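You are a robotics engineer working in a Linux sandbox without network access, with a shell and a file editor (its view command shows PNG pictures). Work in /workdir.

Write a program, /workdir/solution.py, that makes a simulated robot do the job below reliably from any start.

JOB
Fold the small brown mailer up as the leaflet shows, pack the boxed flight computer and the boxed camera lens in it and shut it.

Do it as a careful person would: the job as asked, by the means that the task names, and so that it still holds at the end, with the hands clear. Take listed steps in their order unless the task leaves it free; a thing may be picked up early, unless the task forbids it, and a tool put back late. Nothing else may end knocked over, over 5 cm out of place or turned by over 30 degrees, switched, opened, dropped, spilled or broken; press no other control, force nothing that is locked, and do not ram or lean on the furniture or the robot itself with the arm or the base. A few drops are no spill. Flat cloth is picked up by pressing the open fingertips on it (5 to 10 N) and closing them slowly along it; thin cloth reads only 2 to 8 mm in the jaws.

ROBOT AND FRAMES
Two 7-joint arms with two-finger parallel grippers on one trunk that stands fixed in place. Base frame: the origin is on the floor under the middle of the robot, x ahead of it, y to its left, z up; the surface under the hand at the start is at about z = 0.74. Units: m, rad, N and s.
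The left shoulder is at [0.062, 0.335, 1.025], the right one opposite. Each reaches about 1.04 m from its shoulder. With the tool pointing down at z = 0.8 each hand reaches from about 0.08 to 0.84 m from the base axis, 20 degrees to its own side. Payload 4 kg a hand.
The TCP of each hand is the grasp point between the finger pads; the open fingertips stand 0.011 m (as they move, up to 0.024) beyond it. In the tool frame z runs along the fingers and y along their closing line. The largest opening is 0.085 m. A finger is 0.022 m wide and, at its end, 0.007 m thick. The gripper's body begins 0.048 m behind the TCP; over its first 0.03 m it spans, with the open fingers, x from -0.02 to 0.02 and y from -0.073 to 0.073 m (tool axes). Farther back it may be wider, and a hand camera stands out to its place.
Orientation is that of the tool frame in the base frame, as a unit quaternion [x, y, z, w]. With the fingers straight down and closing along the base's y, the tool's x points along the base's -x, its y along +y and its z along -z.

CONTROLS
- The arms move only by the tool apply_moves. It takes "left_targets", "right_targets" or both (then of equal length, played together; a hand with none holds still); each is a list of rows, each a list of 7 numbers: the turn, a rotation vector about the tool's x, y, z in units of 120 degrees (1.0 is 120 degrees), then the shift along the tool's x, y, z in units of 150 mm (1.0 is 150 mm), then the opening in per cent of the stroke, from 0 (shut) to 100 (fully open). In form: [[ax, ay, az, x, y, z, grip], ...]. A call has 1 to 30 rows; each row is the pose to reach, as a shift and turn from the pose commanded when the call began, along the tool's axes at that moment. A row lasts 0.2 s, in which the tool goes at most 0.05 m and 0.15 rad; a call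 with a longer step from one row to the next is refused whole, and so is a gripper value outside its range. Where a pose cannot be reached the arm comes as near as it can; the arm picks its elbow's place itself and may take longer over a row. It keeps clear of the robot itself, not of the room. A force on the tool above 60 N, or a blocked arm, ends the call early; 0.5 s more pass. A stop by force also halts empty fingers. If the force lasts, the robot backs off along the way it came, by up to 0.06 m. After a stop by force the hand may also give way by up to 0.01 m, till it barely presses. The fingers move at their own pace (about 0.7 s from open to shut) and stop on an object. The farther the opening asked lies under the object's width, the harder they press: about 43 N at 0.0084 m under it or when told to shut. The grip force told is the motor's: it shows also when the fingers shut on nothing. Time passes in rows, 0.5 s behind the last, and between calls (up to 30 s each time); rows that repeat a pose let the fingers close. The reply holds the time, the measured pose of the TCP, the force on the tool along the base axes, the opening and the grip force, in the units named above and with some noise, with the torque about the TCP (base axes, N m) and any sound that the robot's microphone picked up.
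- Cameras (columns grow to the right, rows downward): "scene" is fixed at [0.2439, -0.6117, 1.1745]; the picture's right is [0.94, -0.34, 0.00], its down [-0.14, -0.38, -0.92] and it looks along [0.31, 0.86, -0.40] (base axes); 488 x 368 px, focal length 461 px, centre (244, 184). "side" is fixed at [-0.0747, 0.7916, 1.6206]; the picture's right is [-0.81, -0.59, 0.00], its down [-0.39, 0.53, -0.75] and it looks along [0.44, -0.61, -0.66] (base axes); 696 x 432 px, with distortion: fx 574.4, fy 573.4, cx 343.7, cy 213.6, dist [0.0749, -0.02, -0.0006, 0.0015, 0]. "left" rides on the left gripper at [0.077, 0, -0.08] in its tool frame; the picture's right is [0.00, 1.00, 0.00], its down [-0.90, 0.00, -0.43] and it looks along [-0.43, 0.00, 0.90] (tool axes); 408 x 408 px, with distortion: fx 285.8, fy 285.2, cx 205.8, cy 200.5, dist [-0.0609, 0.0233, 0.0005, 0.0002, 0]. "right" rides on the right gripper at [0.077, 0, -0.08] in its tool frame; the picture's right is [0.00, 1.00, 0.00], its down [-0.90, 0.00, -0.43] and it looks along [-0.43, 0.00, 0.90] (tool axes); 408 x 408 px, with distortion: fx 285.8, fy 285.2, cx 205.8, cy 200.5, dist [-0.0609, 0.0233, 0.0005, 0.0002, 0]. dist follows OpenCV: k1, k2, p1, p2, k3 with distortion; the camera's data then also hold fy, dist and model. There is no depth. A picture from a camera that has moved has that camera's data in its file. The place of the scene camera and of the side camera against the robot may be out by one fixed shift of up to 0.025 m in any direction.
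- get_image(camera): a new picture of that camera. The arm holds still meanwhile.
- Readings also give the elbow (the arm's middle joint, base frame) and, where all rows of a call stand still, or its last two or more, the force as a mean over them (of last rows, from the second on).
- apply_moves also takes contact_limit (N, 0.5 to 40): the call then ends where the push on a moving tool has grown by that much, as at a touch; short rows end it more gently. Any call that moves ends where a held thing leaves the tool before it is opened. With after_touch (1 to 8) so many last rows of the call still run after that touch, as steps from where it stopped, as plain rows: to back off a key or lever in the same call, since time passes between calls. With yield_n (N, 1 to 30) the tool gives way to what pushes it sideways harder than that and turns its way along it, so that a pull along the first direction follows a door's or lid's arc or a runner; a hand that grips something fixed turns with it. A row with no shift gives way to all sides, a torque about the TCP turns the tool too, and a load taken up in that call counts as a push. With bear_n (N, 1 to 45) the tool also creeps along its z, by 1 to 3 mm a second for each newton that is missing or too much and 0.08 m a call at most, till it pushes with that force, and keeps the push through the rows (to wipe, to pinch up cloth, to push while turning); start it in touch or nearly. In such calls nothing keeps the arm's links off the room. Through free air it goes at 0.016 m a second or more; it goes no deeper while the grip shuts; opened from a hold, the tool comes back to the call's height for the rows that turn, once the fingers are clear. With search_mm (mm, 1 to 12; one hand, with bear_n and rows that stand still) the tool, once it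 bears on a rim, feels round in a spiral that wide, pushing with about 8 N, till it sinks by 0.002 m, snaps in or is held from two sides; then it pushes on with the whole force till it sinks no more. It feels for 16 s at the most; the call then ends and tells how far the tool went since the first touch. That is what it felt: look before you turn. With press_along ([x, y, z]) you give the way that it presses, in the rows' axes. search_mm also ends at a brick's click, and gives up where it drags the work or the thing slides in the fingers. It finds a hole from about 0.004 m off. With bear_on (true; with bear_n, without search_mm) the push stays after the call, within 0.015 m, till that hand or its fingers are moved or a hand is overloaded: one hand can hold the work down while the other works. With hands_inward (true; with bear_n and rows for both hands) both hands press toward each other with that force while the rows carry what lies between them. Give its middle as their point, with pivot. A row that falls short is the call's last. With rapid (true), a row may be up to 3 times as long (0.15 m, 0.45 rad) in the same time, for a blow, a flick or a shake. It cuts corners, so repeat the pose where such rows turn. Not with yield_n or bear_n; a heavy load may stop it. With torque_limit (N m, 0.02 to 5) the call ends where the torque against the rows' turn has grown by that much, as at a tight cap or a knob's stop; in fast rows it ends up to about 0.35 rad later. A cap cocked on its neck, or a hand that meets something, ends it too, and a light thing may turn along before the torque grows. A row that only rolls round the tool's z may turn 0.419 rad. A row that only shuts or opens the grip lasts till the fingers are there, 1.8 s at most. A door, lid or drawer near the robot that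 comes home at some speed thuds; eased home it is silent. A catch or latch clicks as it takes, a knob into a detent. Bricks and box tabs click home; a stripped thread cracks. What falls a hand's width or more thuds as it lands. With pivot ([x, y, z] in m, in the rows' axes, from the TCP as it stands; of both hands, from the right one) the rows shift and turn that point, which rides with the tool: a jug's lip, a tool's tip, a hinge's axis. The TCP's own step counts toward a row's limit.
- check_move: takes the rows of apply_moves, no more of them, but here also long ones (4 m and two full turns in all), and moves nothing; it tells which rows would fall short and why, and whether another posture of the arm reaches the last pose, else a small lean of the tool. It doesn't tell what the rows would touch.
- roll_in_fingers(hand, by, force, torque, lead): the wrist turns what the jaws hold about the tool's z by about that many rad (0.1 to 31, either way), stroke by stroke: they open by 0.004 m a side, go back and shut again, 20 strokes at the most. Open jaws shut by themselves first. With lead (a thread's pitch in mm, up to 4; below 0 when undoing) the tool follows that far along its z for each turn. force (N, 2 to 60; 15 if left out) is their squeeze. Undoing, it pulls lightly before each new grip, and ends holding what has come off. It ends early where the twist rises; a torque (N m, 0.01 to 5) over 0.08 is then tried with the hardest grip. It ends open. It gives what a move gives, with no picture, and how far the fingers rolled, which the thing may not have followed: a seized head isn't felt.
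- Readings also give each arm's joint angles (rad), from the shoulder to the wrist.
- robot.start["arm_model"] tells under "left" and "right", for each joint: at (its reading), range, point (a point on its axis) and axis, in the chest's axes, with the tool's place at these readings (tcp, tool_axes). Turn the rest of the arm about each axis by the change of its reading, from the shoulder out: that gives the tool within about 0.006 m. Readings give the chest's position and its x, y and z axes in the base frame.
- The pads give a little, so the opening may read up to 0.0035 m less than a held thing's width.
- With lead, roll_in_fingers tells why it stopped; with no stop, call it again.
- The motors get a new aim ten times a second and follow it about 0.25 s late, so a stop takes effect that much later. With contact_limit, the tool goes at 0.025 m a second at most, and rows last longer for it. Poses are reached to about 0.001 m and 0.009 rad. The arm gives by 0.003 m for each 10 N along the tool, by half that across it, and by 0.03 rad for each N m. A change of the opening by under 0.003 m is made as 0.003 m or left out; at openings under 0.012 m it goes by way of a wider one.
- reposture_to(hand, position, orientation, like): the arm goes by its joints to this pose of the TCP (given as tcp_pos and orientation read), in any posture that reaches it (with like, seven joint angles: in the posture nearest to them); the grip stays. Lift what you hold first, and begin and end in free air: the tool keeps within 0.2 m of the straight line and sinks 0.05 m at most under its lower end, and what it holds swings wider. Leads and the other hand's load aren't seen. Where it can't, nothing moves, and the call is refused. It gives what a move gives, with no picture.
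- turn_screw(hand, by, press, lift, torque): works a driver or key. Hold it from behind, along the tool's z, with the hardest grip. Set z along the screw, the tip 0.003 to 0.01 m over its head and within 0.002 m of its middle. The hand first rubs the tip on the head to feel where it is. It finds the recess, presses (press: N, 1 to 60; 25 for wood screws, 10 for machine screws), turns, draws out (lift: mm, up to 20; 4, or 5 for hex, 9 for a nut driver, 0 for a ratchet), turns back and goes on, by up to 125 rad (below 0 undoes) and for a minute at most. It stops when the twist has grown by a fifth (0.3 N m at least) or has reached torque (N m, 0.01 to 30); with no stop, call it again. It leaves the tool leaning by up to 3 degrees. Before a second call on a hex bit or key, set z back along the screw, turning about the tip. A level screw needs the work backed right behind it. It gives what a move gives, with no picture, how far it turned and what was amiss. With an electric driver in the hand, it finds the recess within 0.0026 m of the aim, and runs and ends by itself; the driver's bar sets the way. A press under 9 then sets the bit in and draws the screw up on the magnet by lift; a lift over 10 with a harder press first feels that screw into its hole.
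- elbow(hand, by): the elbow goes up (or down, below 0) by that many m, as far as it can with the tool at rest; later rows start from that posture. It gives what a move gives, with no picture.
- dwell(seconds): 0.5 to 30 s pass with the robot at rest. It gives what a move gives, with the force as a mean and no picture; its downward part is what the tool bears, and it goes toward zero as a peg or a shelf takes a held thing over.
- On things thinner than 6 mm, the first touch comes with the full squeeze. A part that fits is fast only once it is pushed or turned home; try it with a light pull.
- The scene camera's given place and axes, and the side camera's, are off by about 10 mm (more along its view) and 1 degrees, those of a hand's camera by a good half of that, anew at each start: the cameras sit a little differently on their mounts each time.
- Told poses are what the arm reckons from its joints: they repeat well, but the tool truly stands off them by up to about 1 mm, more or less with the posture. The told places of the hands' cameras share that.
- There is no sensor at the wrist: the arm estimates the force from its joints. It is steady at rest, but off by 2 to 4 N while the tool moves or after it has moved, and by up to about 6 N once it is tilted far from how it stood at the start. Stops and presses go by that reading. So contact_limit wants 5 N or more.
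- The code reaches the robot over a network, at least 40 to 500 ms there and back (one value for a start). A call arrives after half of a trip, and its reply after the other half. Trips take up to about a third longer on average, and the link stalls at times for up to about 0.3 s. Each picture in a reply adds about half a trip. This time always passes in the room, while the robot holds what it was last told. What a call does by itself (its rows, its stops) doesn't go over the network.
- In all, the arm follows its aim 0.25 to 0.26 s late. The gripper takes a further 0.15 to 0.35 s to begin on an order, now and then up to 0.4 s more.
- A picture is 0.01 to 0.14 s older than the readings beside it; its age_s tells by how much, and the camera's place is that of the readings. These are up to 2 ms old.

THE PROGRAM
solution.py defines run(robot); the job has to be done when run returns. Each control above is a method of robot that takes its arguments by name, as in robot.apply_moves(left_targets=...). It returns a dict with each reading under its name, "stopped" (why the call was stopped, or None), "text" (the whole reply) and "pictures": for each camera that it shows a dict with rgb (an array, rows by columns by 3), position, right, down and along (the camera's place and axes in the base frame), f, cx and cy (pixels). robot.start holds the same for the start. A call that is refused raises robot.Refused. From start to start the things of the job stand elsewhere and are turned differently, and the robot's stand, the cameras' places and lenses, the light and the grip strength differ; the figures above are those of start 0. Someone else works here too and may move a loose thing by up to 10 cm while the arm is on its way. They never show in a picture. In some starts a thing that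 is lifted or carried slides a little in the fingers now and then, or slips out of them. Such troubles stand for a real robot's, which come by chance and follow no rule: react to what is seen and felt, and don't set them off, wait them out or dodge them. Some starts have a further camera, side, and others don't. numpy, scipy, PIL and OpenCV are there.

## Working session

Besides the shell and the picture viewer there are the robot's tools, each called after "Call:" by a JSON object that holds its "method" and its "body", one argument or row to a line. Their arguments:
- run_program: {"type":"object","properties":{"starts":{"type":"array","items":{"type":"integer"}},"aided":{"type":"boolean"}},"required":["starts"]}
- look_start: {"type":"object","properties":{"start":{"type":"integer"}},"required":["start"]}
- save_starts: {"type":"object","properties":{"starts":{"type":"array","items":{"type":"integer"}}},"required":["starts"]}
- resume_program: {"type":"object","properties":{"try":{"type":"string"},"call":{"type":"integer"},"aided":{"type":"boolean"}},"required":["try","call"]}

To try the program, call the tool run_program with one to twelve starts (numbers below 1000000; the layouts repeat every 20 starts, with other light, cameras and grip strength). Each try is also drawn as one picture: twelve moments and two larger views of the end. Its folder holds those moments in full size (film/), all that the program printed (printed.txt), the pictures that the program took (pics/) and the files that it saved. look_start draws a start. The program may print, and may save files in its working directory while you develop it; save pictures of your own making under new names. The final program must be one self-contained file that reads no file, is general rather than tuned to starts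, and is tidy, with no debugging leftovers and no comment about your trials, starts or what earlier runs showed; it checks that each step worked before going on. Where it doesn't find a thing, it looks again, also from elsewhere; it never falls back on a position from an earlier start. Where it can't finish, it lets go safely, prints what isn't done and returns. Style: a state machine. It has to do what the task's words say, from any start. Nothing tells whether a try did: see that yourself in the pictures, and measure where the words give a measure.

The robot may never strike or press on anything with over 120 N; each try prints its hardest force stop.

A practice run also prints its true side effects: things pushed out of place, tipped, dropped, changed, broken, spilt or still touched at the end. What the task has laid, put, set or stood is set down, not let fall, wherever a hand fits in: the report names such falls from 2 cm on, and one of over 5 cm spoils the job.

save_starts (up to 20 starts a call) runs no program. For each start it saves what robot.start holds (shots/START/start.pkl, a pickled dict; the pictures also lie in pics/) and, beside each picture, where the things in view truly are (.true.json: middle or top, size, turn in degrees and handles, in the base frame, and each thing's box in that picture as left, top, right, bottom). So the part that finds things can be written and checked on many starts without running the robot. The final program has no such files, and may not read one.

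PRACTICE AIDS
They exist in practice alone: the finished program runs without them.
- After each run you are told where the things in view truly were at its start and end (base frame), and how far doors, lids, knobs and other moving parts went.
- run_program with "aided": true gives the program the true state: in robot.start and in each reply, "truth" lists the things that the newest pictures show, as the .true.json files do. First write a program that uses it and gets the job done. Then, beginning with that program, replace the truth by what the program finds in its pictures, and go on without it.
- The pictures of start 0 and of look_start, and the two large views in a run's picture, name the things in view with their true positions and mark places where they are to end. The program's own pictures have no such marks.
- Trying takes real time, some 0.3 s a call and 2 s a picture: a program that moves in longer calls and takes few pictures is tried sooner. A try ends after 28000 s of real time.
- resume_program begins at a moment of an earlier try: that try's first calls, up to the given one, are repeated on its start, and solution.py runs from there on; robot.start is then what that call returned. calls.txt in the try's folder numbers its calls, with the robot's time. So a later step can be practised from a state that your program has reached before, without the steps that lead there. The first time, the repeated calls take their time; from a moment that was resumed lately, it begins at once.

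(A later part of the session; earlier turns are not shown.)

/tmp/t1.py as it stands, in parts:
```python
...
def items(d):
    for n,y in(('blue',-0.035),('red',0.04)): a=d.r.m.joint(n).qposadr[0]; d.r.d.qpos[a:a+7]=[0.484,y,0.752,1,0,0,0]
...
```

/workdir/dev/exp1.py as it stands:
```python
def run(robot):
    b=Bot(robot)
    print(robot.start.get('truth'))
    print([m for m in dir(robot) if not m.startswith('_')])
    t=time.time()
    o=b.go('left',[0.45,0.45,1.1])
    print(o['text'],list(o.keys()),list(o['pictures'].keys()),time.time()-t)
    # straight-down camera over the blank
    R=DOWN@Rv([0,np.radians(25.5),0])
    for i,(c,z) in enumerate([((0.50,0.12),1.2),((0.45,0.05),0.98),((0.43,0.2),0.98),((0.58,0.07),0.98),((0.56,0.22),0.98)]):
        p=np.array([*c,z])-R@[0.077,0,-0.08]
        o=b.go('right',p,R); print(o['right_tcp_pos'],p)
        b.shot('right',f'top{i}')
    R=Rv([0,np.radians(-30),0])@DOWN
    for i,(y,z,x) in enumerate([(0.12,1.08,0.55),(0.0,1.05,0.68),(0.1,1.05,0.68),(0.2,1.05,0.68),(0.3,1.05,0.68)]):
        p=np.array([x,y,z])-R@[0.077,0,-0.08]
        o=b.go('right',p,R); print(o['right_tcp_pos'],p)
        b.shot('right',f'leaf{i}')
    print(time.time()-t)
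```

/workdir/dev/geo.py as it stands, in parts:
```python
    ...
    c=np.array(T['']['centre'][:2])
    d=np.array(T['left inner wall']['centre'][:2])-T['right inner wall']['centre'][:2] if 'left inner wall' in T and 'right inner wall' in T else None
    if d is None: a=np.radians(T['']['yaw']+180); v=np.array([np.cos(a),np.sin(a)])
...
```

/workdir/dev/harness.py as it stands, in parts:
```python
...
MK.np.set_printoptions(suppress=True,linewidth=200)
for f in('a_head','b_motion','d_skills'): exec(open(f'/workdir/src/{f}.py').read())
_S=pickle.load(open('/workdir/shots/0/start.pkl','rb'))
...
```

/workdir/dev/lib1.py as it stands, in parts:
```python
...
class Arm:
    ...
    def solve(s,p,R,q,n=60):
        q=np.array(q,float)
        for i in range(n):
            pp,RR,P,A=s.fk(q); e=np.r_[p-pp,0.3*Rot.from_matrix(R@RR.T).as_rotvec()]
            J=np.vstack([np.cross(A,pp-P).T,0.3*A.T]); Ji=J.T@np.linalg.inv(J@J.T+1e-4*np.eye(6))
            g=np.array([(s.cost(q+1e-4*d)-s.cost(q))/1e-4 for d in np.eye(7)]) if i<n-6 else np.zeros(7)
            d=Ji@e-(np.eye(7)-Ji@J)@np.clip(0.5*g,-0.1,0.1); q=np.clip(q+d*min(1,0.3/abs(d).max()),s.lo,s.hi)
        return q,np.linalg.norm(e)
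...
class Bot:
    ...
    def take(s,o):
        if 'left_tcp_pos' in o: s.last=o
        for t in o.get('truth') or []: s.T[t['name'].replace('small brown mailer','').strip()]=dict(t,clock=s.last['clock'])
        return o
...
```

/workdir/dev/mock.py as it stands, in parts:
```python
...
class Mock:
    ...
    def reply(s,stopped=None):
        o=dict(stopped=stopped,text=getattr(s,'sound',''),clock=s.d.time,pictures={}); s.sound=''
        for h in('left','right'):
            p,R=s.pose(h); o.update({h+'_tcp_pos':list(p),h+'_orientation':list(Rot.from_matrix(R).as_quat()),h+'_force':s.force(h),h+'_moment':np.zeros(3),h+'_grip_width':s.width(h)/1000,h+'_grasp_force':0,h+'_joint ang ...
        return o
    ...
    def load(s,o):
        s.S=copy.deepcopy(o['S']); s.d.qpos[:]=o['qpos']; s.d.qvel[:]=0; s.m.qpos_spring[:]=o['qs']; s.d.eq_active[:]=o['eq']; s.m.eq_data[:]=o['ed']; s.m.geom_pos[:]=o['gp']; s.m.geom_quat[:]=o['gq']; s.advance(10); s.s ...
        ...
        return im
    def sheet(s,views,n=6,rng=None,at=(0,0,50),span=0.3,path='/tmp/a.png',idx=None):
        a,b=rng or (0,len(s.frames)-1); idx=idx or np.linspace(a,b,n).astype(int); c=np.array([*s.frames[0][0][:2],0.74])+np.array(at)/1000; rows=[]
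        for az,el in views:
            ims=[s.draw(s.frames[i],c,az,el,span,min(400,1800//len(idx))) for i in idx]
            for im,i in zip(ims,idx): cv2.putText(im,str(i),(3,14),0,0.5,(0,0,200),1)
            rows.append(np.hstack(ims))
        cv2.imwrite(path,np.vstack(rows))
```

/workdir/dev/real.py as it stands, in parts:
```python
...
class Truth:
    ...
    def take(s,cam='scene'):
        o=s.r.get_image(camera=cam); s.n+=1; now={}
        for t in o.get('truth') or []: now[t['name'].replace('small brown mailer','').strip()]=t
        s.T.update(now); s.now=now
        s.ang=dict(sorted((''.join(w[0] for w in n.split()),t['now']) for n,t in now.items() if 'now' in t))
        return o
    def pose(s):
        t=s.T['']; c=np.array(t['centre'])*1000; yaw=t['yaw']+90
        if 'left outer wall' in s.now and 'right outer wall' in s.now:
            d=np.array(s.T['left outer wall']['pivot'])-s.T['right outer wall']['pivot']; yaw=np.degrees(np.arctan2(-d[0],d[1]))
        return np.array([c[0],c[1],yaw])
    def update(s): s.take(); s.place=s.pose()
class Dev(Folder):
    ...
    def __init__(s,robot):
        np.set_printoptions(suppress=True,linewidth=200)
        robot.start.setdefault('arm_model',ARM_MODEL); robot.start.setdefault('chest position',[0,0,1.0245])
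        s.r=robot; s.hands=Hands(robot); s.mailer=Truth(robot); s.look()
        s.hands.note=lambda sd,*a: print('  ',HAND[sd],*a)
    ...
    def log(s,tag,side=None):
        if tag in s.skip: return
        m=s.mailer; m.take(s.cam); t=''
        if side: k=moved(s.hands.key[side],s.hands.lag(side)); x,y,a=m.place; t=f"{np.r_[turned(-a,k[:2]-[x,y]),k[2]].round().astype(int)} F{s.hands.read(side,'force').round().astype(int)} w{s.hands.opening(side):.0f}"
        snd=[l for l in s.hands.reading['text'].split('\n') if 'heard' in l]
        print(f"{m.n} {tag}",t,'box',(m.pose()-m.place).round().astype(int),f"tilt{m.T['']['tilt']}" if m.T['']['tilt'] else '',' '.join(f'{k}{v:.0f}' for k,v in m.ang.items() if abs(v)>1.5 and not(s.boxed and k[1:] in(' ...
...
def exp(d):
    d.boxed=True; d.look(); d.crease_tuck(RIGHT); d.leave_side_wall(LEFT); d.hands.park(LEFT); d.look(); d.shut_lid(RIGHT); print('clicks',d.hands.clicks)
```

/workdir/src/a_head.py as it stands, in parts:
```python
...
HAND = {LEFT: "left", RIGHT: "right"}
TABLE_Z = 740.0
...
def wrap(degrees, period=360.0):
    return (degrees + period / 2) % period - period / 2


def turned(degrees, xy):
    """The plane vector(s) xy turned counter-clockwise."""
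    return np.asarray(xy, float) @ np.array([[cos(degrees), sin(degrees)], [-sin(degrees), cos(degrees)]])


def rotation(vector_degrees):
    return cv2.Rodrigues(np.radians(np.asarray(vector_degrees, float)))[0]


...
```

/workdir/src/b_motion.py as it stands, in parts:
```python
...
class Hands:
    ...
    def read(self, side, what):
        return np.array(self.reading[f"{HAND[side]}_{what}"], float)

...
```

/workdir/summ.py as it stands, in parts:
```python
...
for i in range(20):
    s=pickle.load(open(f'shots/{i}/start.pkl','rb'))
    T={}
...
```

```bash
cd /workdir; python3 - <<'E'
import pickle,cv2,numpy as np
ims=[]
for i in range(20):
    S=pickle.load(open(f'shots/{i}/start.pkl','rb')); p=S['pictures']['scene']; im=cv2.resize(np.array(p['rgb'])[...,::-1],(390,294),interpolation=cv2.INTER_AREA)
    cv2.putText(im,f"{i} {'S' if 'side' in S['pictures'] else ''}",(3,16),0,0.6,(0,0,255),2); ims.append(im)
    if i<20: print(i,np.round(p['position'],2),np.round(p['along'],2),round(p['f']),p['rgb'].shape,p.get('dist'),S['pictures']['left']['rgb'].shape,round(S['pictures']['left']['f']),np.round(S['left_tcp_pos'],2),np.round(S['right_tcp_pos'],2))
print({k:(v if k!='rgb' else 0) for k,v in S['pictures']['left'].items()})
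cv2.imwrite('/tmp/a.png',np.vstack([np.hstack(ims[i:i+5]) for i in range(0,20,5)]))
E
```

```text
0 [ 0.24 -0.61  1.17] [ 0.31  0.86 -0.4 ] 461 (368, 488, 3) None (408, 408, 3) 286 [0.51 0.4  1.08] [ 0.45 -0.08  1.08]
1 [0.11 0.69 1.21] [ 0.49 -0.75 -0.45] 471 (368, 488, 3) None (408, 408, 3) 286 [0.49 0.24 1.04] [ 0.52 -0.16  1.01]
2 [ 0.15 -0.71  1.08] [ 0.4   0.87 -0.28] 504 (368, 488, 3) None (408, 408, 3) 286 [0.45 0.1  1.07] [ 0.5  -0.21  1.06]
3 [ 0.11 -0.69  1.19] [ 0.39  0.82 -0.42] 494 (368, 488, 3) None (408, 408, 3) 286 [0.52 0.17 0.98] [ 0.44 -0.15  1.07]
4 [-0.07 -1.1   1.2 ] [ 0.5   0.82 -0.29] 506 (368, 488, 3) None (408, 408, 3) 286 [0.38 0.02 1.03] [ 0.52 -0.39  1.03]
5 [0.01 0.71 1.13] [ 0.64 -0.68 -0.35] 492 (368, 488, 3) None (408, 408, 3) 286 [0.57 0.4  0.99] [ 0.45 -0.08  1.03]
6 [ 0.18 -0.77  1.07] [ 0.3   0.92 -0.26] 506 (368, 488, 3) None (408, 408, 3) 286 [0.42 0.19 1.07] [ 0.52 -0.17  1.  ]
7 [0.07 0.77 1.13] [ 0.42 -0.84 -0.34] 491 (368, 488, 3) None (408, 408, 3) 286 [0.45 0.3  1.04] [ 0.52 -0.16  0.98]
8 [ 0.03 -0.82  1.03] [ 0.49  0.84 -0.21] 506 (368, 488, 3) None (408, 408, 3) 286 [0.38 0.02 1.01] [ 0.46 -0.43  1.06]
9 [0.15 0.69 1.19] [ 0.34 -0.84 -0.41] 479 (368, 488, 3) None (408, 408, 3) 286 [0.43 0.16 1.05] [ 0.44 -0.31  1.07]
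10 [0.26 0.77 1.05] [ 0.14 -0.96 -0.25] 484 (368, 488, 3) None (408, 408, 3) 286 [0.51 0.18 0.99] [ 0.51 -0.37  1.04]
11 [ 0.15 -0.73  1.05] [ 0.3   0.93 -0.23] 506 (368, 488, 3) None (408, 408, 3) 286 [0.48 0.25 1.02] [ 0.44 -0.12  1.04]
12 [ 0.11 -0.79  1.04] [ 0.39  0.89 -0.22] 506 (368, 488, 3) None (408, 408, 3) 286 [0.54 0.09 1.01] [ 0.54 -0.32  0.99]
13 [0.2  0.79 1.13] [ 0.24 -0.91 -0.34] 491 (368, 488, 3) None (408, 408, 3) 286 [0.43 0.16 1.08] [ 0.53 -0.28  1.01]
14 [0.21 1.1  1.18] [ 0.25 -0.92 -0.3 ] 506 (368, 488, 3) None (408, 408, 3) 286 [0.43 0.15 1.06] [ 0.48 -0.25  1.04]
15 [ 0.17 -0.7   1.12] [ 0.33  0.89 -0.33] 506 (368, 488, 3) None (408, 408, 3) 286 [0.48 0.26 1.05] [ 0.45 -0.08  1.03]
16 [0.32 0.79 1.12] [ 0.15 -0.93 -0.34] 479 (368, 488, 3) None (408, 408, 3) 286 [0.51 0.19 1.03] [ 0.43 -0.16  1.06]
17 [ 0.11 -0.73  1.13] [ 0.4   0.85 -0.35] 488 (368, 488, 3) None (408, 408, 3) 286 [0.48 0.25 1.04] [ 0.42 -0.18  1.07]
18 [0.14 0.84 1.1 ] [ 0.34 -0.89 -0.31] 478 (368, 488, 3) None (408, 408, 3) 286 [0.47 0.27 1.06] [ 0.52 -0.15  0.99]
19 [ 0.23 -0.87  1.16] [ 0.19  0.9  -0.4 ] 461 (368, 488, 3) None (408, 408, 3) 286 [0.38 0.04 1.02] [ 0.49 -0.39  1.  ]
{'position': array([0.298 , 0.0347, 1.0996]), 'right': array([-0.0017,  1.    , -0.001 ]), 'down': array([0.902 , 0.0021, 0.4317]), 'along': array([ 4.317e-01, -2.000e-04, -9.020e-01]), 'f': 285.8, 'cx': 205.8, 'cy': 200.5, 'fy': 285.2, 'dist': array([-0.0609,  0.0233,  0.0005,  0.0002,  0.    ]), 'model': 'radial', 'age_s': 0.047, 'rgb': 0}
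```

View /tmp/a.png

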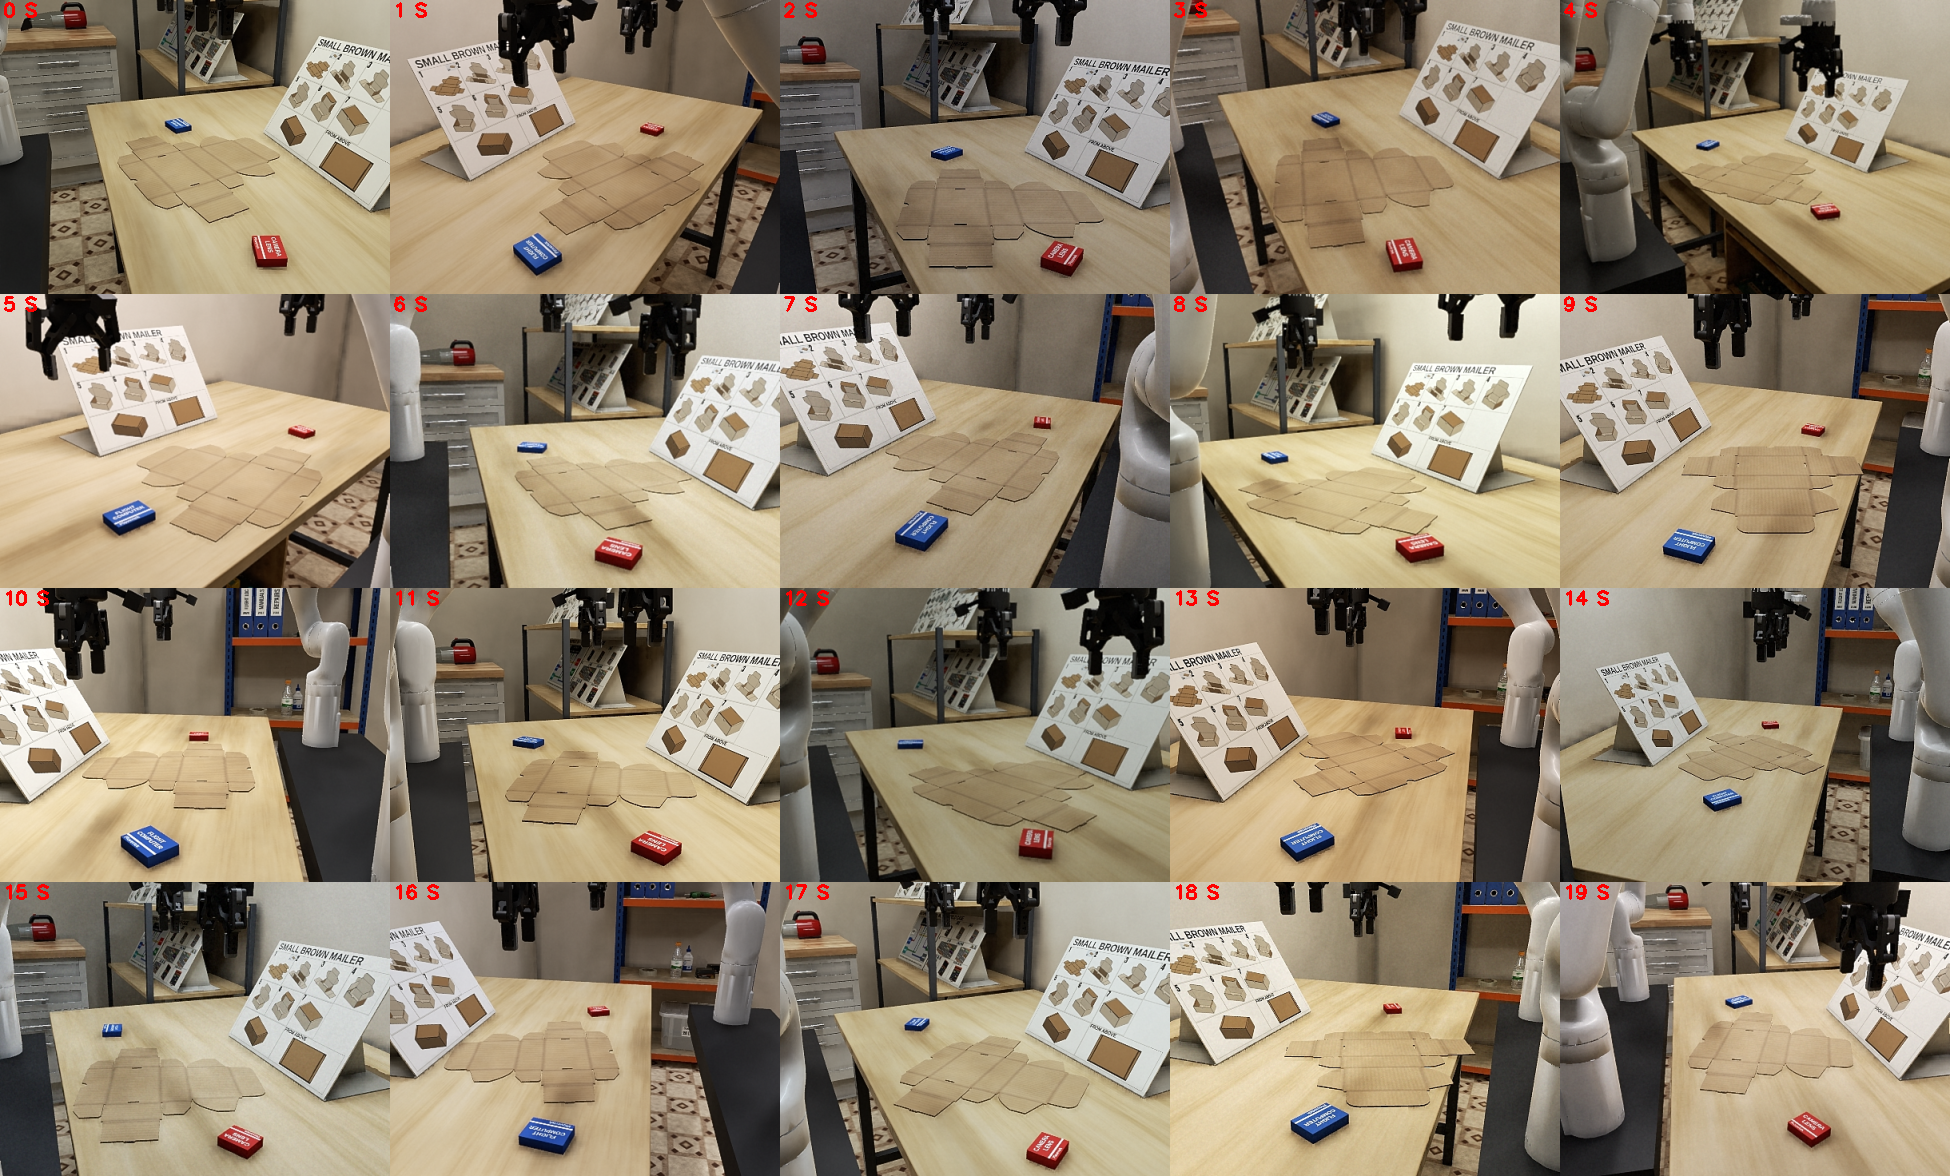

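```bash
cd /workdir; python3 - <<'E'
import pickle,cv2,numpy as np
ims=[]
for i in (0,2,5,8,9,12):
    S=pickle.load(open(f'shots/{i}/start.pkl','rb'))
    ims.append(np.vstack([cv2.resize(np.array(S['pictures'][c]['rgb'])[...,::-1],(320,320),interpolation=cv2.INTER_AREA) for c in('left','right')]))
cv2.imwrite('/tmp/a.png',np.hstack(ims))
E
ls runs/040_start6/pics | head -8; ls runs/038_start6/pics | grep -v scene; cat runs/040_start6/pics/$(ls runs/040_start6/pics | head -1) | head -c 900
```

```text
367_scene.json
367_scene.png
368_scene.json
368_scene.png
373_scene.json
373_scene.png
375_scene.json
375_scene.png
349_left.json
349_left.png
350_right.json
350_right.png
{"position": [0.1781, -0.7674, 1.0703], "right": [0.9489, -0.3155, 0.0], "down": [-0.0828, -0.2489, -0.965], "along": [0.3045, 0.9157, -0.2623], "f": 505.5, "cx": 244.0, "cy": 184.0, "age_s": 0.031}
```

View /tmp/a.png

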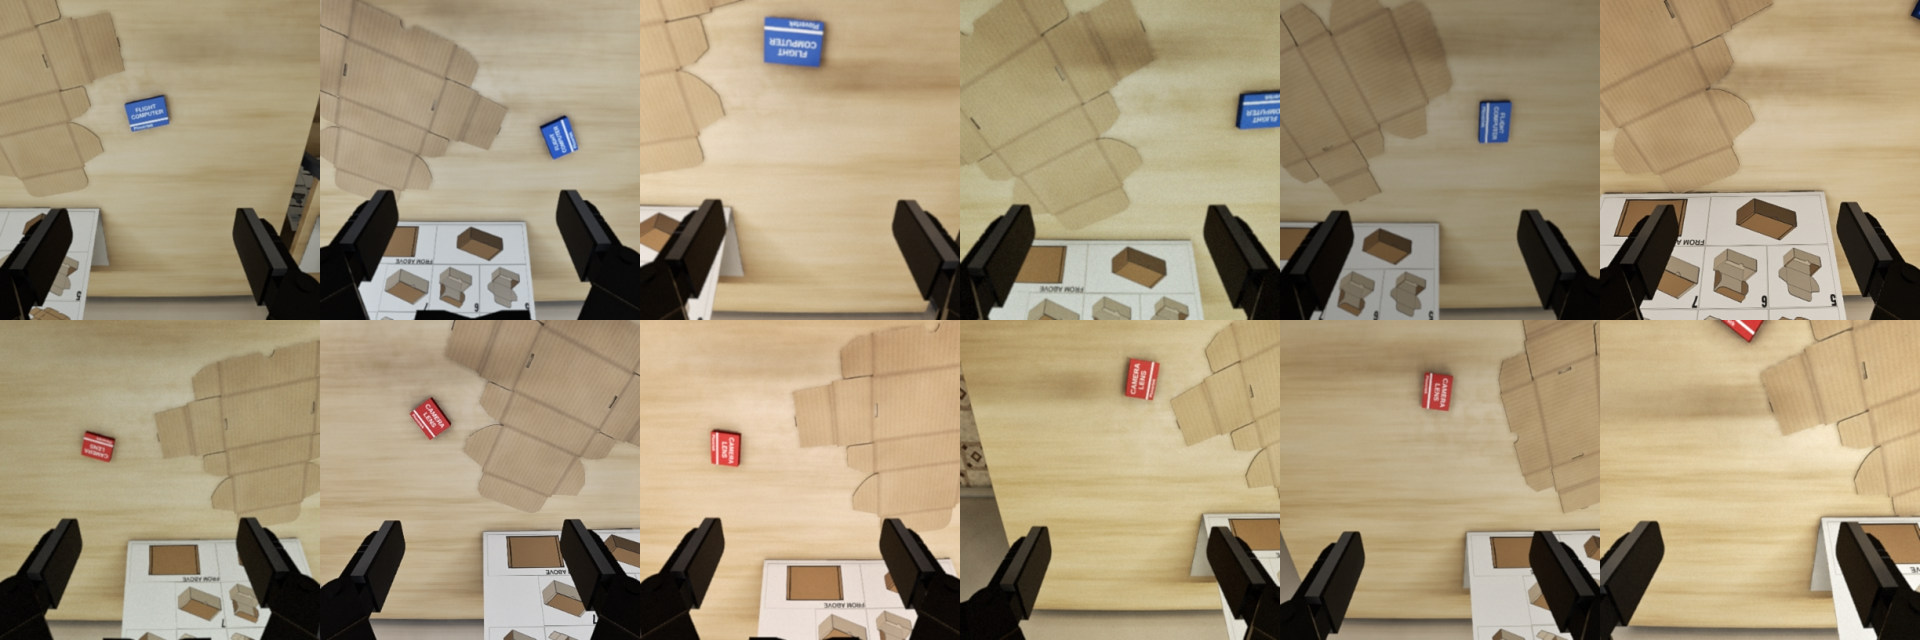

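```bash
cd /workdir; cat > src/c_vision.py <<'E'
# ---------------------------------------------------------------- seeing

def blank_panels():
    """The flat blank: for each panel its parent, a point and the direction of its hinge, and its outline."""
    def box(u0, u1, v0, v1):
        return [(u0, v0), (u1, v0), (u1, v1), (u0, v1)]
    tuck = [(210.1, 72), (239, 72), (256.7, 64.7), (264, 47)]
    ear = np.array([(54.4, 84.8), (54.4, 128.7), (58.4, 132.7), (92, 132.7), (106.5, 113), (109.5, 84.8)])
    wing = [(113.6, 77.2), (117.8, 90), (123, 99.3), (133, 110.6), (143.5, 118.8), (159, 126.5), (188, 126.5), (204, 77.2)]
    panels = {"floor": (None, (0, 0), (0, 0), box(-51.4, 51.4, -88.1, 88.1)),
              "front wall": ("floor", (-51.4, 0), (0, 1), box(-110.7, -51.4, -84.8, 84.8)),
              "back wall": ("floor", (51.4, 0), (0, -1), box(51.4, 110.6, -84.8, 84.8)),
              "lid": ("back wall", (110.6, 0), (0, -1), box(110.6, 210.1, -77.2, 77.2)),
              "tuck": ("lid", (210.1, 0), (0, -1), tuck + [(u, -v) for u, v in tuck[::-1]])}
    for side, name in HAND.items():
        for part, parent, outline in (("front ear", "front wall", ear * (-1, 1)), ("back ear", "back wall", ear), ("wing", "lid", wing),
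                                      ("outer wall", "floor", box(-52.9, 52.9, 88.1, 147.3)),
                                      ("wall top", f"{name} outer wall", box(-50, 50, 147.3, 154)),
                                      ("inner wall", f"{name} wall top", [(-49, 154), (49, 154), (46.4, 211.3), (-46.4, 211.3)])):
            outline = np.array(outline) * (1, side)
            panels[f"{name} {part}"] = (parent, outline[0], (side, 0), outline)
    return panels


class Blank:
    """The mailer as hinged panels, with points strung along their edges."""

    def __init__(self):
        panels = blank_panels()
        self.names = list(panels)
        self.parents = [self.names.index(parent or "floor") for parent, *_ in panels.values()]
        self.pivots = [np.array([*pivot, 1.5]) for _, pivot, _, _ in panels.values()]
        self.hinges = [np.array([*axis, 0.0]) for _, _, axis, _ in panels.values()]
        self.borders, edges = [], []
        for panel, (*_, outline) in enumerate(panels.values()):
            corners = np.array(outline, float)
            ends = np.roll(corners, -1, 0)
            outward = turned(90, ends - corners) / np.linalg.norm(ends - corners, axis=1)[:, None]
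            outward *= np.sign(outward[0] @ (corners[0] - corners.mean(0)))
            self.borders.append((outward, (outward * corners).sum(1)))
            edges += [(panel, *edge) for edge in zip(corners, ends, outward)]
        rows, pieces = [], 0
        for panel, start, end, out in edges:
            length = np.linalg.norm(end - start)
            count, cuts = int(np.ceil(length / 4)), int(np.ceil(length / 28))
            for t in (np.arange(count) + 0.5) / count:
                point = start + (end - start) * t
                beyond = [other for other in range(len(panels)) if self.inside(other, point + 0.5 * out)]
                if length > 8 and (not beyond or beyond[0] == self.parents[panel]):
                    rows += [(panel, pieces + int(t * cuts), bool(beyond), face, *point, 1.5 + 1.5 * face, *out, 0) for face in (1, -1)]
            pieces += cuts
        rows = np.array(rows)
        self.panel, self.piece, self.on_hinge, self.face = rows[:, :4].astype(int).T
        self.points, self.outward = rows[:, 4:7], rows[:, 7:]

    def inside(self, panel, points):
        outward, limit = self.borders[panel]
        return (points[..., :2] @ outward.T <= limit).all(-1)

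    def frames(self, state):
        """Turn and shift of each panel; a state is x, y, yaw and the angles of the hinges."""
        turns, shifts = [rotation([0, 0, state[2]])], [np.array([*state[:2], 0])]
        for parent, pivot, hinge, angle in zip(self.parents[1:], self.pivots[1:], self.hinges[1:], state[3:]):
            turns.append(turns[parent] @ rotation(hinge * angle))
            shifts.append(shifts[parent] + (turns[parent] - turns[-1]) @ pivot)
        return np.array(turns), np.array(shifts)

    def placed(self, state):
        turns, shifts = self.frames(state)
        return np.einsum("nij,nj->ni", turns[self.panel], self.points) + shifts[self.panel]

    def edges(self, state, eye):
        """The edge points that can be seen from eye: their numbers, places and directions."""
        turns, shifts = self.frames(state)
        points, turn = self.placed(state), turns[self.panel]
        up, out, sight = turn[:, :, 2], np.einsum("nij,nj->ni", turn, self.outward), eye - points
        seen = ((up * sight).sum(1) * self.face > 0) | ((out * sight).sum(1) > 0)
        seen &= (self.on_hinge == 0) | (abs(state[2 + self.panel]) > 25)
        for panel, (turn, shift) in enumerate(zip(turns, shifts)):
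            start, way = (points - shift) @ turn, sight @ turn
            t = (1.5 - start[:, 2]) / (way[:, 2] + 1e-9)
            seen &= ~((t > 0.002) & (t < 1) & (self.panel != panel) & self.inside(panel, start + way * t[:, None]))
        return np.flatnonzero(seen), points[seen], np.cross(up, out)[seen]


class View:
    """A picture without distortion, its camera, and the edges in it."""

    def __init__(self, camera, picture, mount):
        self.camera, self.mount = camera, mount
        self.lens = np.array([[picture["f"], 0, picture["cx"]], [0, picture.get("fy", picture["f"]), picture["cy"]], [0, 0, 1]])
        self.told_eye = 1000 * np.array(picture["position"]) - (0, 0, TABLE_Z)
        self.told_axes = np.array([picture["right"], picture["down"], picture["along"]])
        rgb = np.array(picture["rgb"], np.float32)
        if picture.get("dist") is not None:
            rgb = cv2.undistort(rgb, self.lens, np.array(picture["dist"]))
        self.rgb = cv2.GaussianBlur(rgb, (0, 0), 0.8)
        red, _, blue = self.rgb.transpose(2, 0, 1)
        self.brown = (red > 30) & (red > 1.3 * blue) & ~self.coloured("red")
        dark = cv2.morphologyEx(np.uint8((red < 55) & ~self.brown), cv2.MORPH_OPEN, np.ones((4, 4), np.uint8))
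        foreign = dark | self.coloured("red") | self.coloured("blue")
        self.usable = np.float32(grown(self.brown, 3) & ~grown(foreign, 3))
        self.usable[:3] = self.usable[-3:] = self.usable[:, :3] = self.usable[:, -3:] = 0
        level = np.log(self.rgb + 12)
        slope = (cv2.Scharr(level, -1, 1, 0) + 1j * cv2.Scharr(level, -1, 0, 1)) / 32
        doubled = (slope ** 2).mean(2)
        doubled /= abs(doubled) + EDGE_CONTRAST ** 2
        self.field = np.dstack([doubled.real, doubled.imag, np.ones_like(red)]).astype(np.float32) * self.usable[..., None]
        self.blurred = {}

    def coloured(self, colour):
        red, green, blue = self.rgb.transpose(2, 0, 1)
        if colour == "red":
            return (red > 40) & (red > 1.9 * green) & (green < 1.45 * blue + 6)
        return (blue > 30) & (blue > 1.35 * red + 5)

    def pose(self, mount=None):
        """The camera's place and axes, with the error of its mount (shift and turn) taken out."""
        mount = self.mount if mount is None else mount
        return self.told_eye + mount[:3] @ self.told_axes, rotation(mount[3:]) @ self.told_axes

    def project(self, points, mount=None):
        eye, axes = self.pose(mount)
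        pixels = (points - eye) @ (self.lens @ axes).T
        return pixels[..., :2] / np.maximum(pixels[..., 2:], 10)

    def on_level(self, pixels, z):
        eye, axes = self.pose()
        rays = np.c_[pixels, np.ones(len(pixels))] @ np.linalg.inv(self.lens @ axes).T
        return eye + rays * (z - eye[2]) / rays[:, 2:]

    def line(self, points, along):
        """Pixels and unit normals of edge points, and the pixels per mm along the edge."""
        pixels = self.project(points)
        step = self.project(points + along) - pixels
        scale = np.linalg.norm(step, axis=-1) + 1e-6
        return pixels, step[..., ::-1] * (1, -1) / scale[..., None], scale

    def support(self, pixels, normals, blur):
        """How plainly an edge runs through each pixel, square to its normal, and whether that pixel counts."""
        if blur not in self.blurred:
            self.blurred[blur] = cv2.GaussianBlur(self.field, (0, 0), blur)
        where = np.float32(np.clip(pixels, -9, 9999)).reshape(-1, pixels.shape[-2], 2)
        values = cv2.remap(self.blurred[blur], where, None, cv2.INTER_LINEAR).reshape(*pixels.shape[:-1], 3)
        nx, ny = normals[..., 0], normals[..., 1]
        return values[..., 0] * (nx * nx - ny * ny) + values[..., 1] * 2 * nx * ny, values[..., 2]


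class Mailer:
    """Where the mailer stands and how far each hinge is bent, kept up by fitting its edges to pictures."""

    def __init__(self):
        self.blank = Blank()
        self.state = np.zeros(2 + len(self.blank.names))

    @property
    def place(self):
        return self.state[:3].copy()

    def index(self, hinge):
        return 2 + self.blank.names.index(hinge)

    def __getitem__(self, hinge):
        return self.state[self.index(hinge)]

    def __setitem__(self, hinge, angle):
        self.state[self.index(hinge)] = angle

    def evidence(self, state, views, blur=1.0):
        """Length of visible edge that the pictures bear out, and the whole visible length."""
        found = whole = 0
        for view in views:
            _, points, along = self.blank.edges(state, view.pose()[0])
            if len(points):
                pixels, normals, scale = view.line(points, along)
                support, counts = view.support(pixels, normals, blur)
                found, whole = found + support @ np.minimum(scale, 1), whole + counts @ np.minimum(scale, 1)
        return found, whole

    def score(self, state, views):
        found, whole = self.evidence(state, views)
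        return found - 0.15 * whole

    def quality(self, views):
        found, whole = self.evidence(self.state, views)
        return found / (whole + 20)

    def best_places(self, places, views, blur, count):
        """Of many places (x, y, yaw) the ones that fit best, leaving out near neighbours."""
        scores = np.zeros(len(places))
        for view in views:
            _, points, along = self.blank.edges(self.state, view.pose()[0])
            pick = slice(None, None, max(1, len(points) // 130))
            points, along = points[pick] - (*self.state[:2], 0), along[pick]
            for yaw in np.unique(places[:, 2]):
                rows, turn = np.flatnonzero(places[:, 2] == yaw), rotation([0, 0, yaw - self.state[2]]).T
                pixels, normals, scale = view.line(points @ turn + places[rows, None] * (1, 1, 0), along @ turn)
                scores[rows] += (view.support(pixels, normals, blur)[0] * np.minimum(scale, 1)).sum(1) * pick.step
        best = []
        for _ in range(count):
            best.append(places[scores.argmax()])
            scores[np.linalg.norm((places - best[-1]) * (1, 1, 2.5), axis=1) < 22] = -np.inf
        return best

    def search(self, views, spans, spread=1.0):
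        """Looks for the mailer within spans of its last place."""
        candidates = [self.state]
        for place in self.best_places(grid(self.place, spans, (9, 9, 4)), views, 3.5, 8):
            place = self.best_places(grid(place, (9, 9, 4), (3, 3, 1)), views, 2.0, 1)[0]
            candidates.append(np.r_[place[:2], wrap(place[2]), self.state[3:]])
        self.state = max((self.fitted(state, views, spread=spread) for state in candidates), key=lambda state: self.score(state, views))

    def find_angle(self, hinge, views, low, high):
        trials = np.tile(self.state, (int((high - low) / 2) + 1, 1))
        trials[:, self.index(hinge)] = np.linspace(low, high, len(trials))
        self.state = max(trials, key=lambda state: self.score(state, views))

    def fitted(self, state, views, spread=1.0, mounts=()):
        """The state drawn to the edges in the pictures; the camera mounts that are given are corrected too."""
        size = len(state)
        bent = np.r_[True, True, True, abs(state[3:]) > 1]
        free = np.r_[np.flatnonzero(bent), size + np.arange(6 * len(mounts))].astype(int)
        doubt = np.r_[30, 30, 10, np.full(size - 3, 2.0), np.tile([5, 5, 5, 0.5, 0.5, 0.5], len(mounts))][free]
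        expected = np.r_[state, np.zeros(6 * len(mounts))]
        values = np.concatenate([state, *mounts])
        for reach in np.array([5, 3.5, 2.5, 1.5, 1.5]) * (spread, spread, 1, 1, 1):
            nudges = values + 0.05 * np.eye(len(values))[free]
            nudged = [self.blank.placed(nudge[:size]) for nudge in nudges]
            slopes, gaps, weights = [np.zeros((0, len(free)))], [[]], [[]]
            for view in views:
                numbers, points, along = self.blank.edges(values[:size], view.pose()[0])
                if not len(numbers):
                    continue
                pixels, normals, scale = view.line(points, along)
                offsets = np.arange(-2 * reach, 2 * reach + 0.1, 0.25)
                support, counts = view.support(pixels + offsets[:, None, None] * normals, normals, 0.9)
                member = (np.unique(self.blank.piece[numbers])[:, None] == self.blank.piece[numbers]) * counts.min(0) * np.minimum(scale, 1)
                amount = member.sum(1) + 1e-6
                member /= amount[:, None]
                profile = member @ support.T
                peak = (profile * np.exp(-0.5 * (offsets / (1.5 * reach)) ** 2)).argmax(1)
                own = [k for k, mount in enumerate(mounts) if mount is view.mount]
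                moves = [view.project(places[numbers], nudge[size + 6 * own[0]:][:6] if own else None) - pixels
                         for nudge, places in zip(nudges, nudged)]
                slopes.append(member @ (np.array(moves) * normals).sum(2).T / 0.05)
                gaps.append(offsets[peak])
                weights.append(np.clip(profile[np.arange(len(peak)), peak] - 0.1, 0, 1) * np.minimum(amount / 5, 1) * 2)
            slopes, gaps, weights = map(np.concatenate, (slopes, gaps, weights))
            step = np.zeros(len(free))
            for softness in (2 * reach, reach, 0.6 * reach):
                trust = weights / (1 + ((slopes @ step - gaps) / softness) ** 2) ** 2
                step = np.linalg.solve(slopes.T * trust @ slopes + np.diag(doubt ** -2),
                                       slopes.T @ (trust * gaps) + (expected - values)[free] / doubt ** 2)
            values[free] += step
            for k, mount in enumerate(mounts):
                mount[:] = values[size + 6 * k:][:6]
        return values[:size]


E
cat >> src/a_head.py <<'E'
def grid(centre, spans, steps):
    """The points of a regular grid, one to a row."""
    lines = [c + step * np.arange(-(span // step), span // step + 1) for c, span, step in zip(centre, spans, steps)]
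    return np.stack(np.meshgrid(*lines), -1).reshape(-1, len(lines))


def grown(mask, pixels):
    return cv2.dilate(np.uint8(mask), np.ones((2 * pixels + 1,) * 2, np.uint8)) > 0


E
sed -i 's/^PARK = .*/&\nEDGE_CONTRAST = 0.018/' src/a_head.py
cat > dev/vis.py <<'E'
import pickle,json,time,glob,sys
for f in('a_head','b_motion','c_vision'): exec(open(f'/workdir/src/{f}.py').read())
np.set_printoptions(suppress=True,linewidth=200,precision=1)
def overlay(v,m,k=2,state=None):
    im=cv2.resize(np.uint8(np.clip(v.rgb[...,::-1],0,255)),None,fx=k,fy=k,interpolation=cv2.INTER_CUBIC)
    n,p,a=m.blank.edges(m.state if state is None else state,v.pose()[0])
    if len(n):
        px,nr,sc=v.line(p,a); s,c=v.support(px,nr,1.0)
        for q,s_,c_ in zip(px,s,c):
            if abs(q).max()<2000: cv2.circle(im,tuple(np.round(((q+.5)*k-.5)*16).astype(int)),12,(255,0,0) if c_<.5 else (0,200,0) if s_>.2 else (0,0,255),-1,cv2.LINE_AA,4)
    return im
def sheet(ims,cols=3,path='/tmp/a.png'):
    h=max(i.shape[0] for i in ims); w=max(i.shape[1] for i in ims); ims=[cv2.copyMakeBorder(i,0,h-i.shape[0],0,w-i.shape[1],0) for i in ims]
    ims+=[ims[0]*0]*(-len(ims)%cols); cv2.imwrite(path,np.vstack([np.hstack(ims[i:i+cols]) for i in range(0,len(ims),cols)]))
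def start(i):
    S=pickle.load(open(f'/workdir/shots/{i}/start.pkl','rb')); T={}
    for f in glob.glob(f'/workdir/shots/{i}/pics/*.true.json'):
        t=json.load(open(f)); T.update({x['name'].replace('small brown mailer','').strip():x for x in (t if isinstance(t,list) else t['things'])})
    return S,T
E
cat > /tmp/v1.py <<'E'
exec(open('/workdir/dev/vis.py').read())
ims=[]
for i in range(20):
    S,T=start(i); t0=time.time(); M={c:np.zeros(6) for c in('left','right','scene')}
    V=[View(c,S['pictures'][c],M[c]) for c in M]; m=Mailer(); m.state[:3]=(420,0,0); m.search(V[:2],(180,270,180),1.5); a=m.place; q0=m.quality(V)
    for _ in range(2): m.state=m.fitted(m.state,V,2,list(M.values()))
    tr=np.array([*np.array(T['']['centre'][:2])*1000,T['']['yaw']+90]); print(i,T['boxed camera lens']['foot_top_z'],tr,a-tr,m.place-tr,f'{q0:.2f}',[round(m.quality([v]),2) for v in V],f'{time.time()-t0:.1f}s')
    if i in(5,8): ims+=[overlay(v,m,1.5) for v in V]
sheet(ims)
E
python3 /tmp/v1.py
```

```text
0 [0.74, 0.757] [451. 124.  12.] [ 0.6 -3.3 -1.9] [ 3.3 -1.5 -0.4] 0.32 [np.float64(0.6), np.float64(0.56), np.float64(0.6)] 9.8s
1 [0.74, 0.757] [432.  25. -17.] [ 3.5 -5.  -0.3] [-0.8 -6.3 -0.3] 0.44 [np.float64(0.59), np.float64(0.54), np.float64(0.59)] 8.7s
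2 [0.74, 0.757] [438. -57. -23.] [-6.9 -3.8  2.9] [-3.4  3.5  0.4] 0.19 [np.float64(0.53), np.float64(0.49), np.float64(0.57)] 8.5s
3 [0.74, 0.757] [370.   0. -16.] [-4.5  1.6 -2.3] [-7.8 -1.4 -0.4] 0.21 [np.float64(0.59), np.float64(0.5), np.float64(0.52)] 9.3s
4 [0.74, 0.757] [ 469. -171.   25.] [-6.  -7.   1.1] [-4.7 -1.9  0.6] 0.43 [np.float64(0.53), np.float64(0.62), np.float64(0.5)] 9.7s
5 [0.74, 0.757] [415. 121.   9.] [-1.7 -0.2  0.6] [ 2.4 -2.7 -0.5] 0.27 [np.float64(0.56), np.float64(0.54), np.float64(0.61)] 9.2s
6 [0.74, 0.757] [428.   9.   8.] [-0.1  7.1 -0.9] [-0.   4.8 -0.6] 0.36 [np.float64(0.48), np.float64(0.49), np.float64(0.58)] 9.0s
7 [0.74, 0.757] [370.  44.  -1.] [-4.5 -3.2 -0.5] [-9.7 -7.6 -0.5] 0.34 [np.float64(0.54), np.float64(0.57), np.float64(0.12)] 9.1s
8 [0.74, 0.757] [ 364. -143.   27.] [ 1.  -0.2  0.8] [-0.2  9.2 -0.1] 0.37 [np.float64(0.47), np.float64(0.62), np.float64(0.6)] 8.8s
9 [0.74, 0.757] [439. -80. 112.] [ 1.9 -0.7 -2.1] [-0.9 -6.2 -0.2] 0.17 [np.float64(0.57), np.float64(0.61), np.float64(0.52)] 9.3s
10 [0.74, 0.757] [360. -72.   5.] [0.  0.  0.2] [0.4 0.3 0.4] 0.47 [np.float64(0.63), np.float64(0.57), np.float64(0.53)] 8.8s
11 [0.74, 0.757] [375.  70. -24.] [-3.7 -5.1 -0.3] [-4.3 -3.  -0.3] 0.29 [np.float64(0.58), np.float64(0.44), np.float64(0.59)] 8.8s
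12 [0.74, 0.757] [ 435. -102.   21.] [-3.5 -2.5 -0.1] [0.5 0.4 0.5] 0.34 [np.float64(0.49), np.float64(0.57), np.float64(0.6)] 9.6s
13 [0.74, 0.757] [393. -57. -39.] [-4.5 -4.1  2.6] [-2.  -1.8  0.1] 0.34 [np.float64(0.57), np.float64(0.44), np.float64(0.58)] 9.3s
14 [0.74, 0.757] [499. -55.  60.] [-5.4 -4.9 -2.2] [-4.3  0.2 -0.5] 0.30 [np.float64(0.53), np.float64(0.66), np.float64(0.53)] 9.1s
15 [0.74, 0.757] [327.  40. -16.] [ 2.  -2.7  1. ] [-0.9  6.5  0.3] 0.30 [np.float64(0.55), np.float64(0.46), np.float64(0.45)] 8.8s
16 [0.74, 0.757] [480. -14.  14.] [-10.1   6.2  -0.6] [-0.5  6.  -0.3] 0.16 [np.float64(0.52), np.float64(0.57), np.float64(0.53)] 9.6s
17 [0.74, 0.757] [454.  20. -54.] [-6.  -1.1  0.4] [-4.6 -3.   0.2] 0.38 [np.float64(0.61), np.float64(0.53), np.float64(0.6)] 8.5s
18 [0.74, 0.757] [412.  50. 112.] [-1.7  2.4 -0.5] [-2.3  0.2 -0.4] 0.34 [np.float64(0.57), np.float64(0.61), np.float64(0.43)] 9.9s
19 [0.74, 0.757] [359. -85. -21.] [-2.7  1.4  1. ] [-1.8 12.3  0.3] 0.33 [np.float64(0.52), np.float64(0.53), np.float64(0.51)] 9.3s
```

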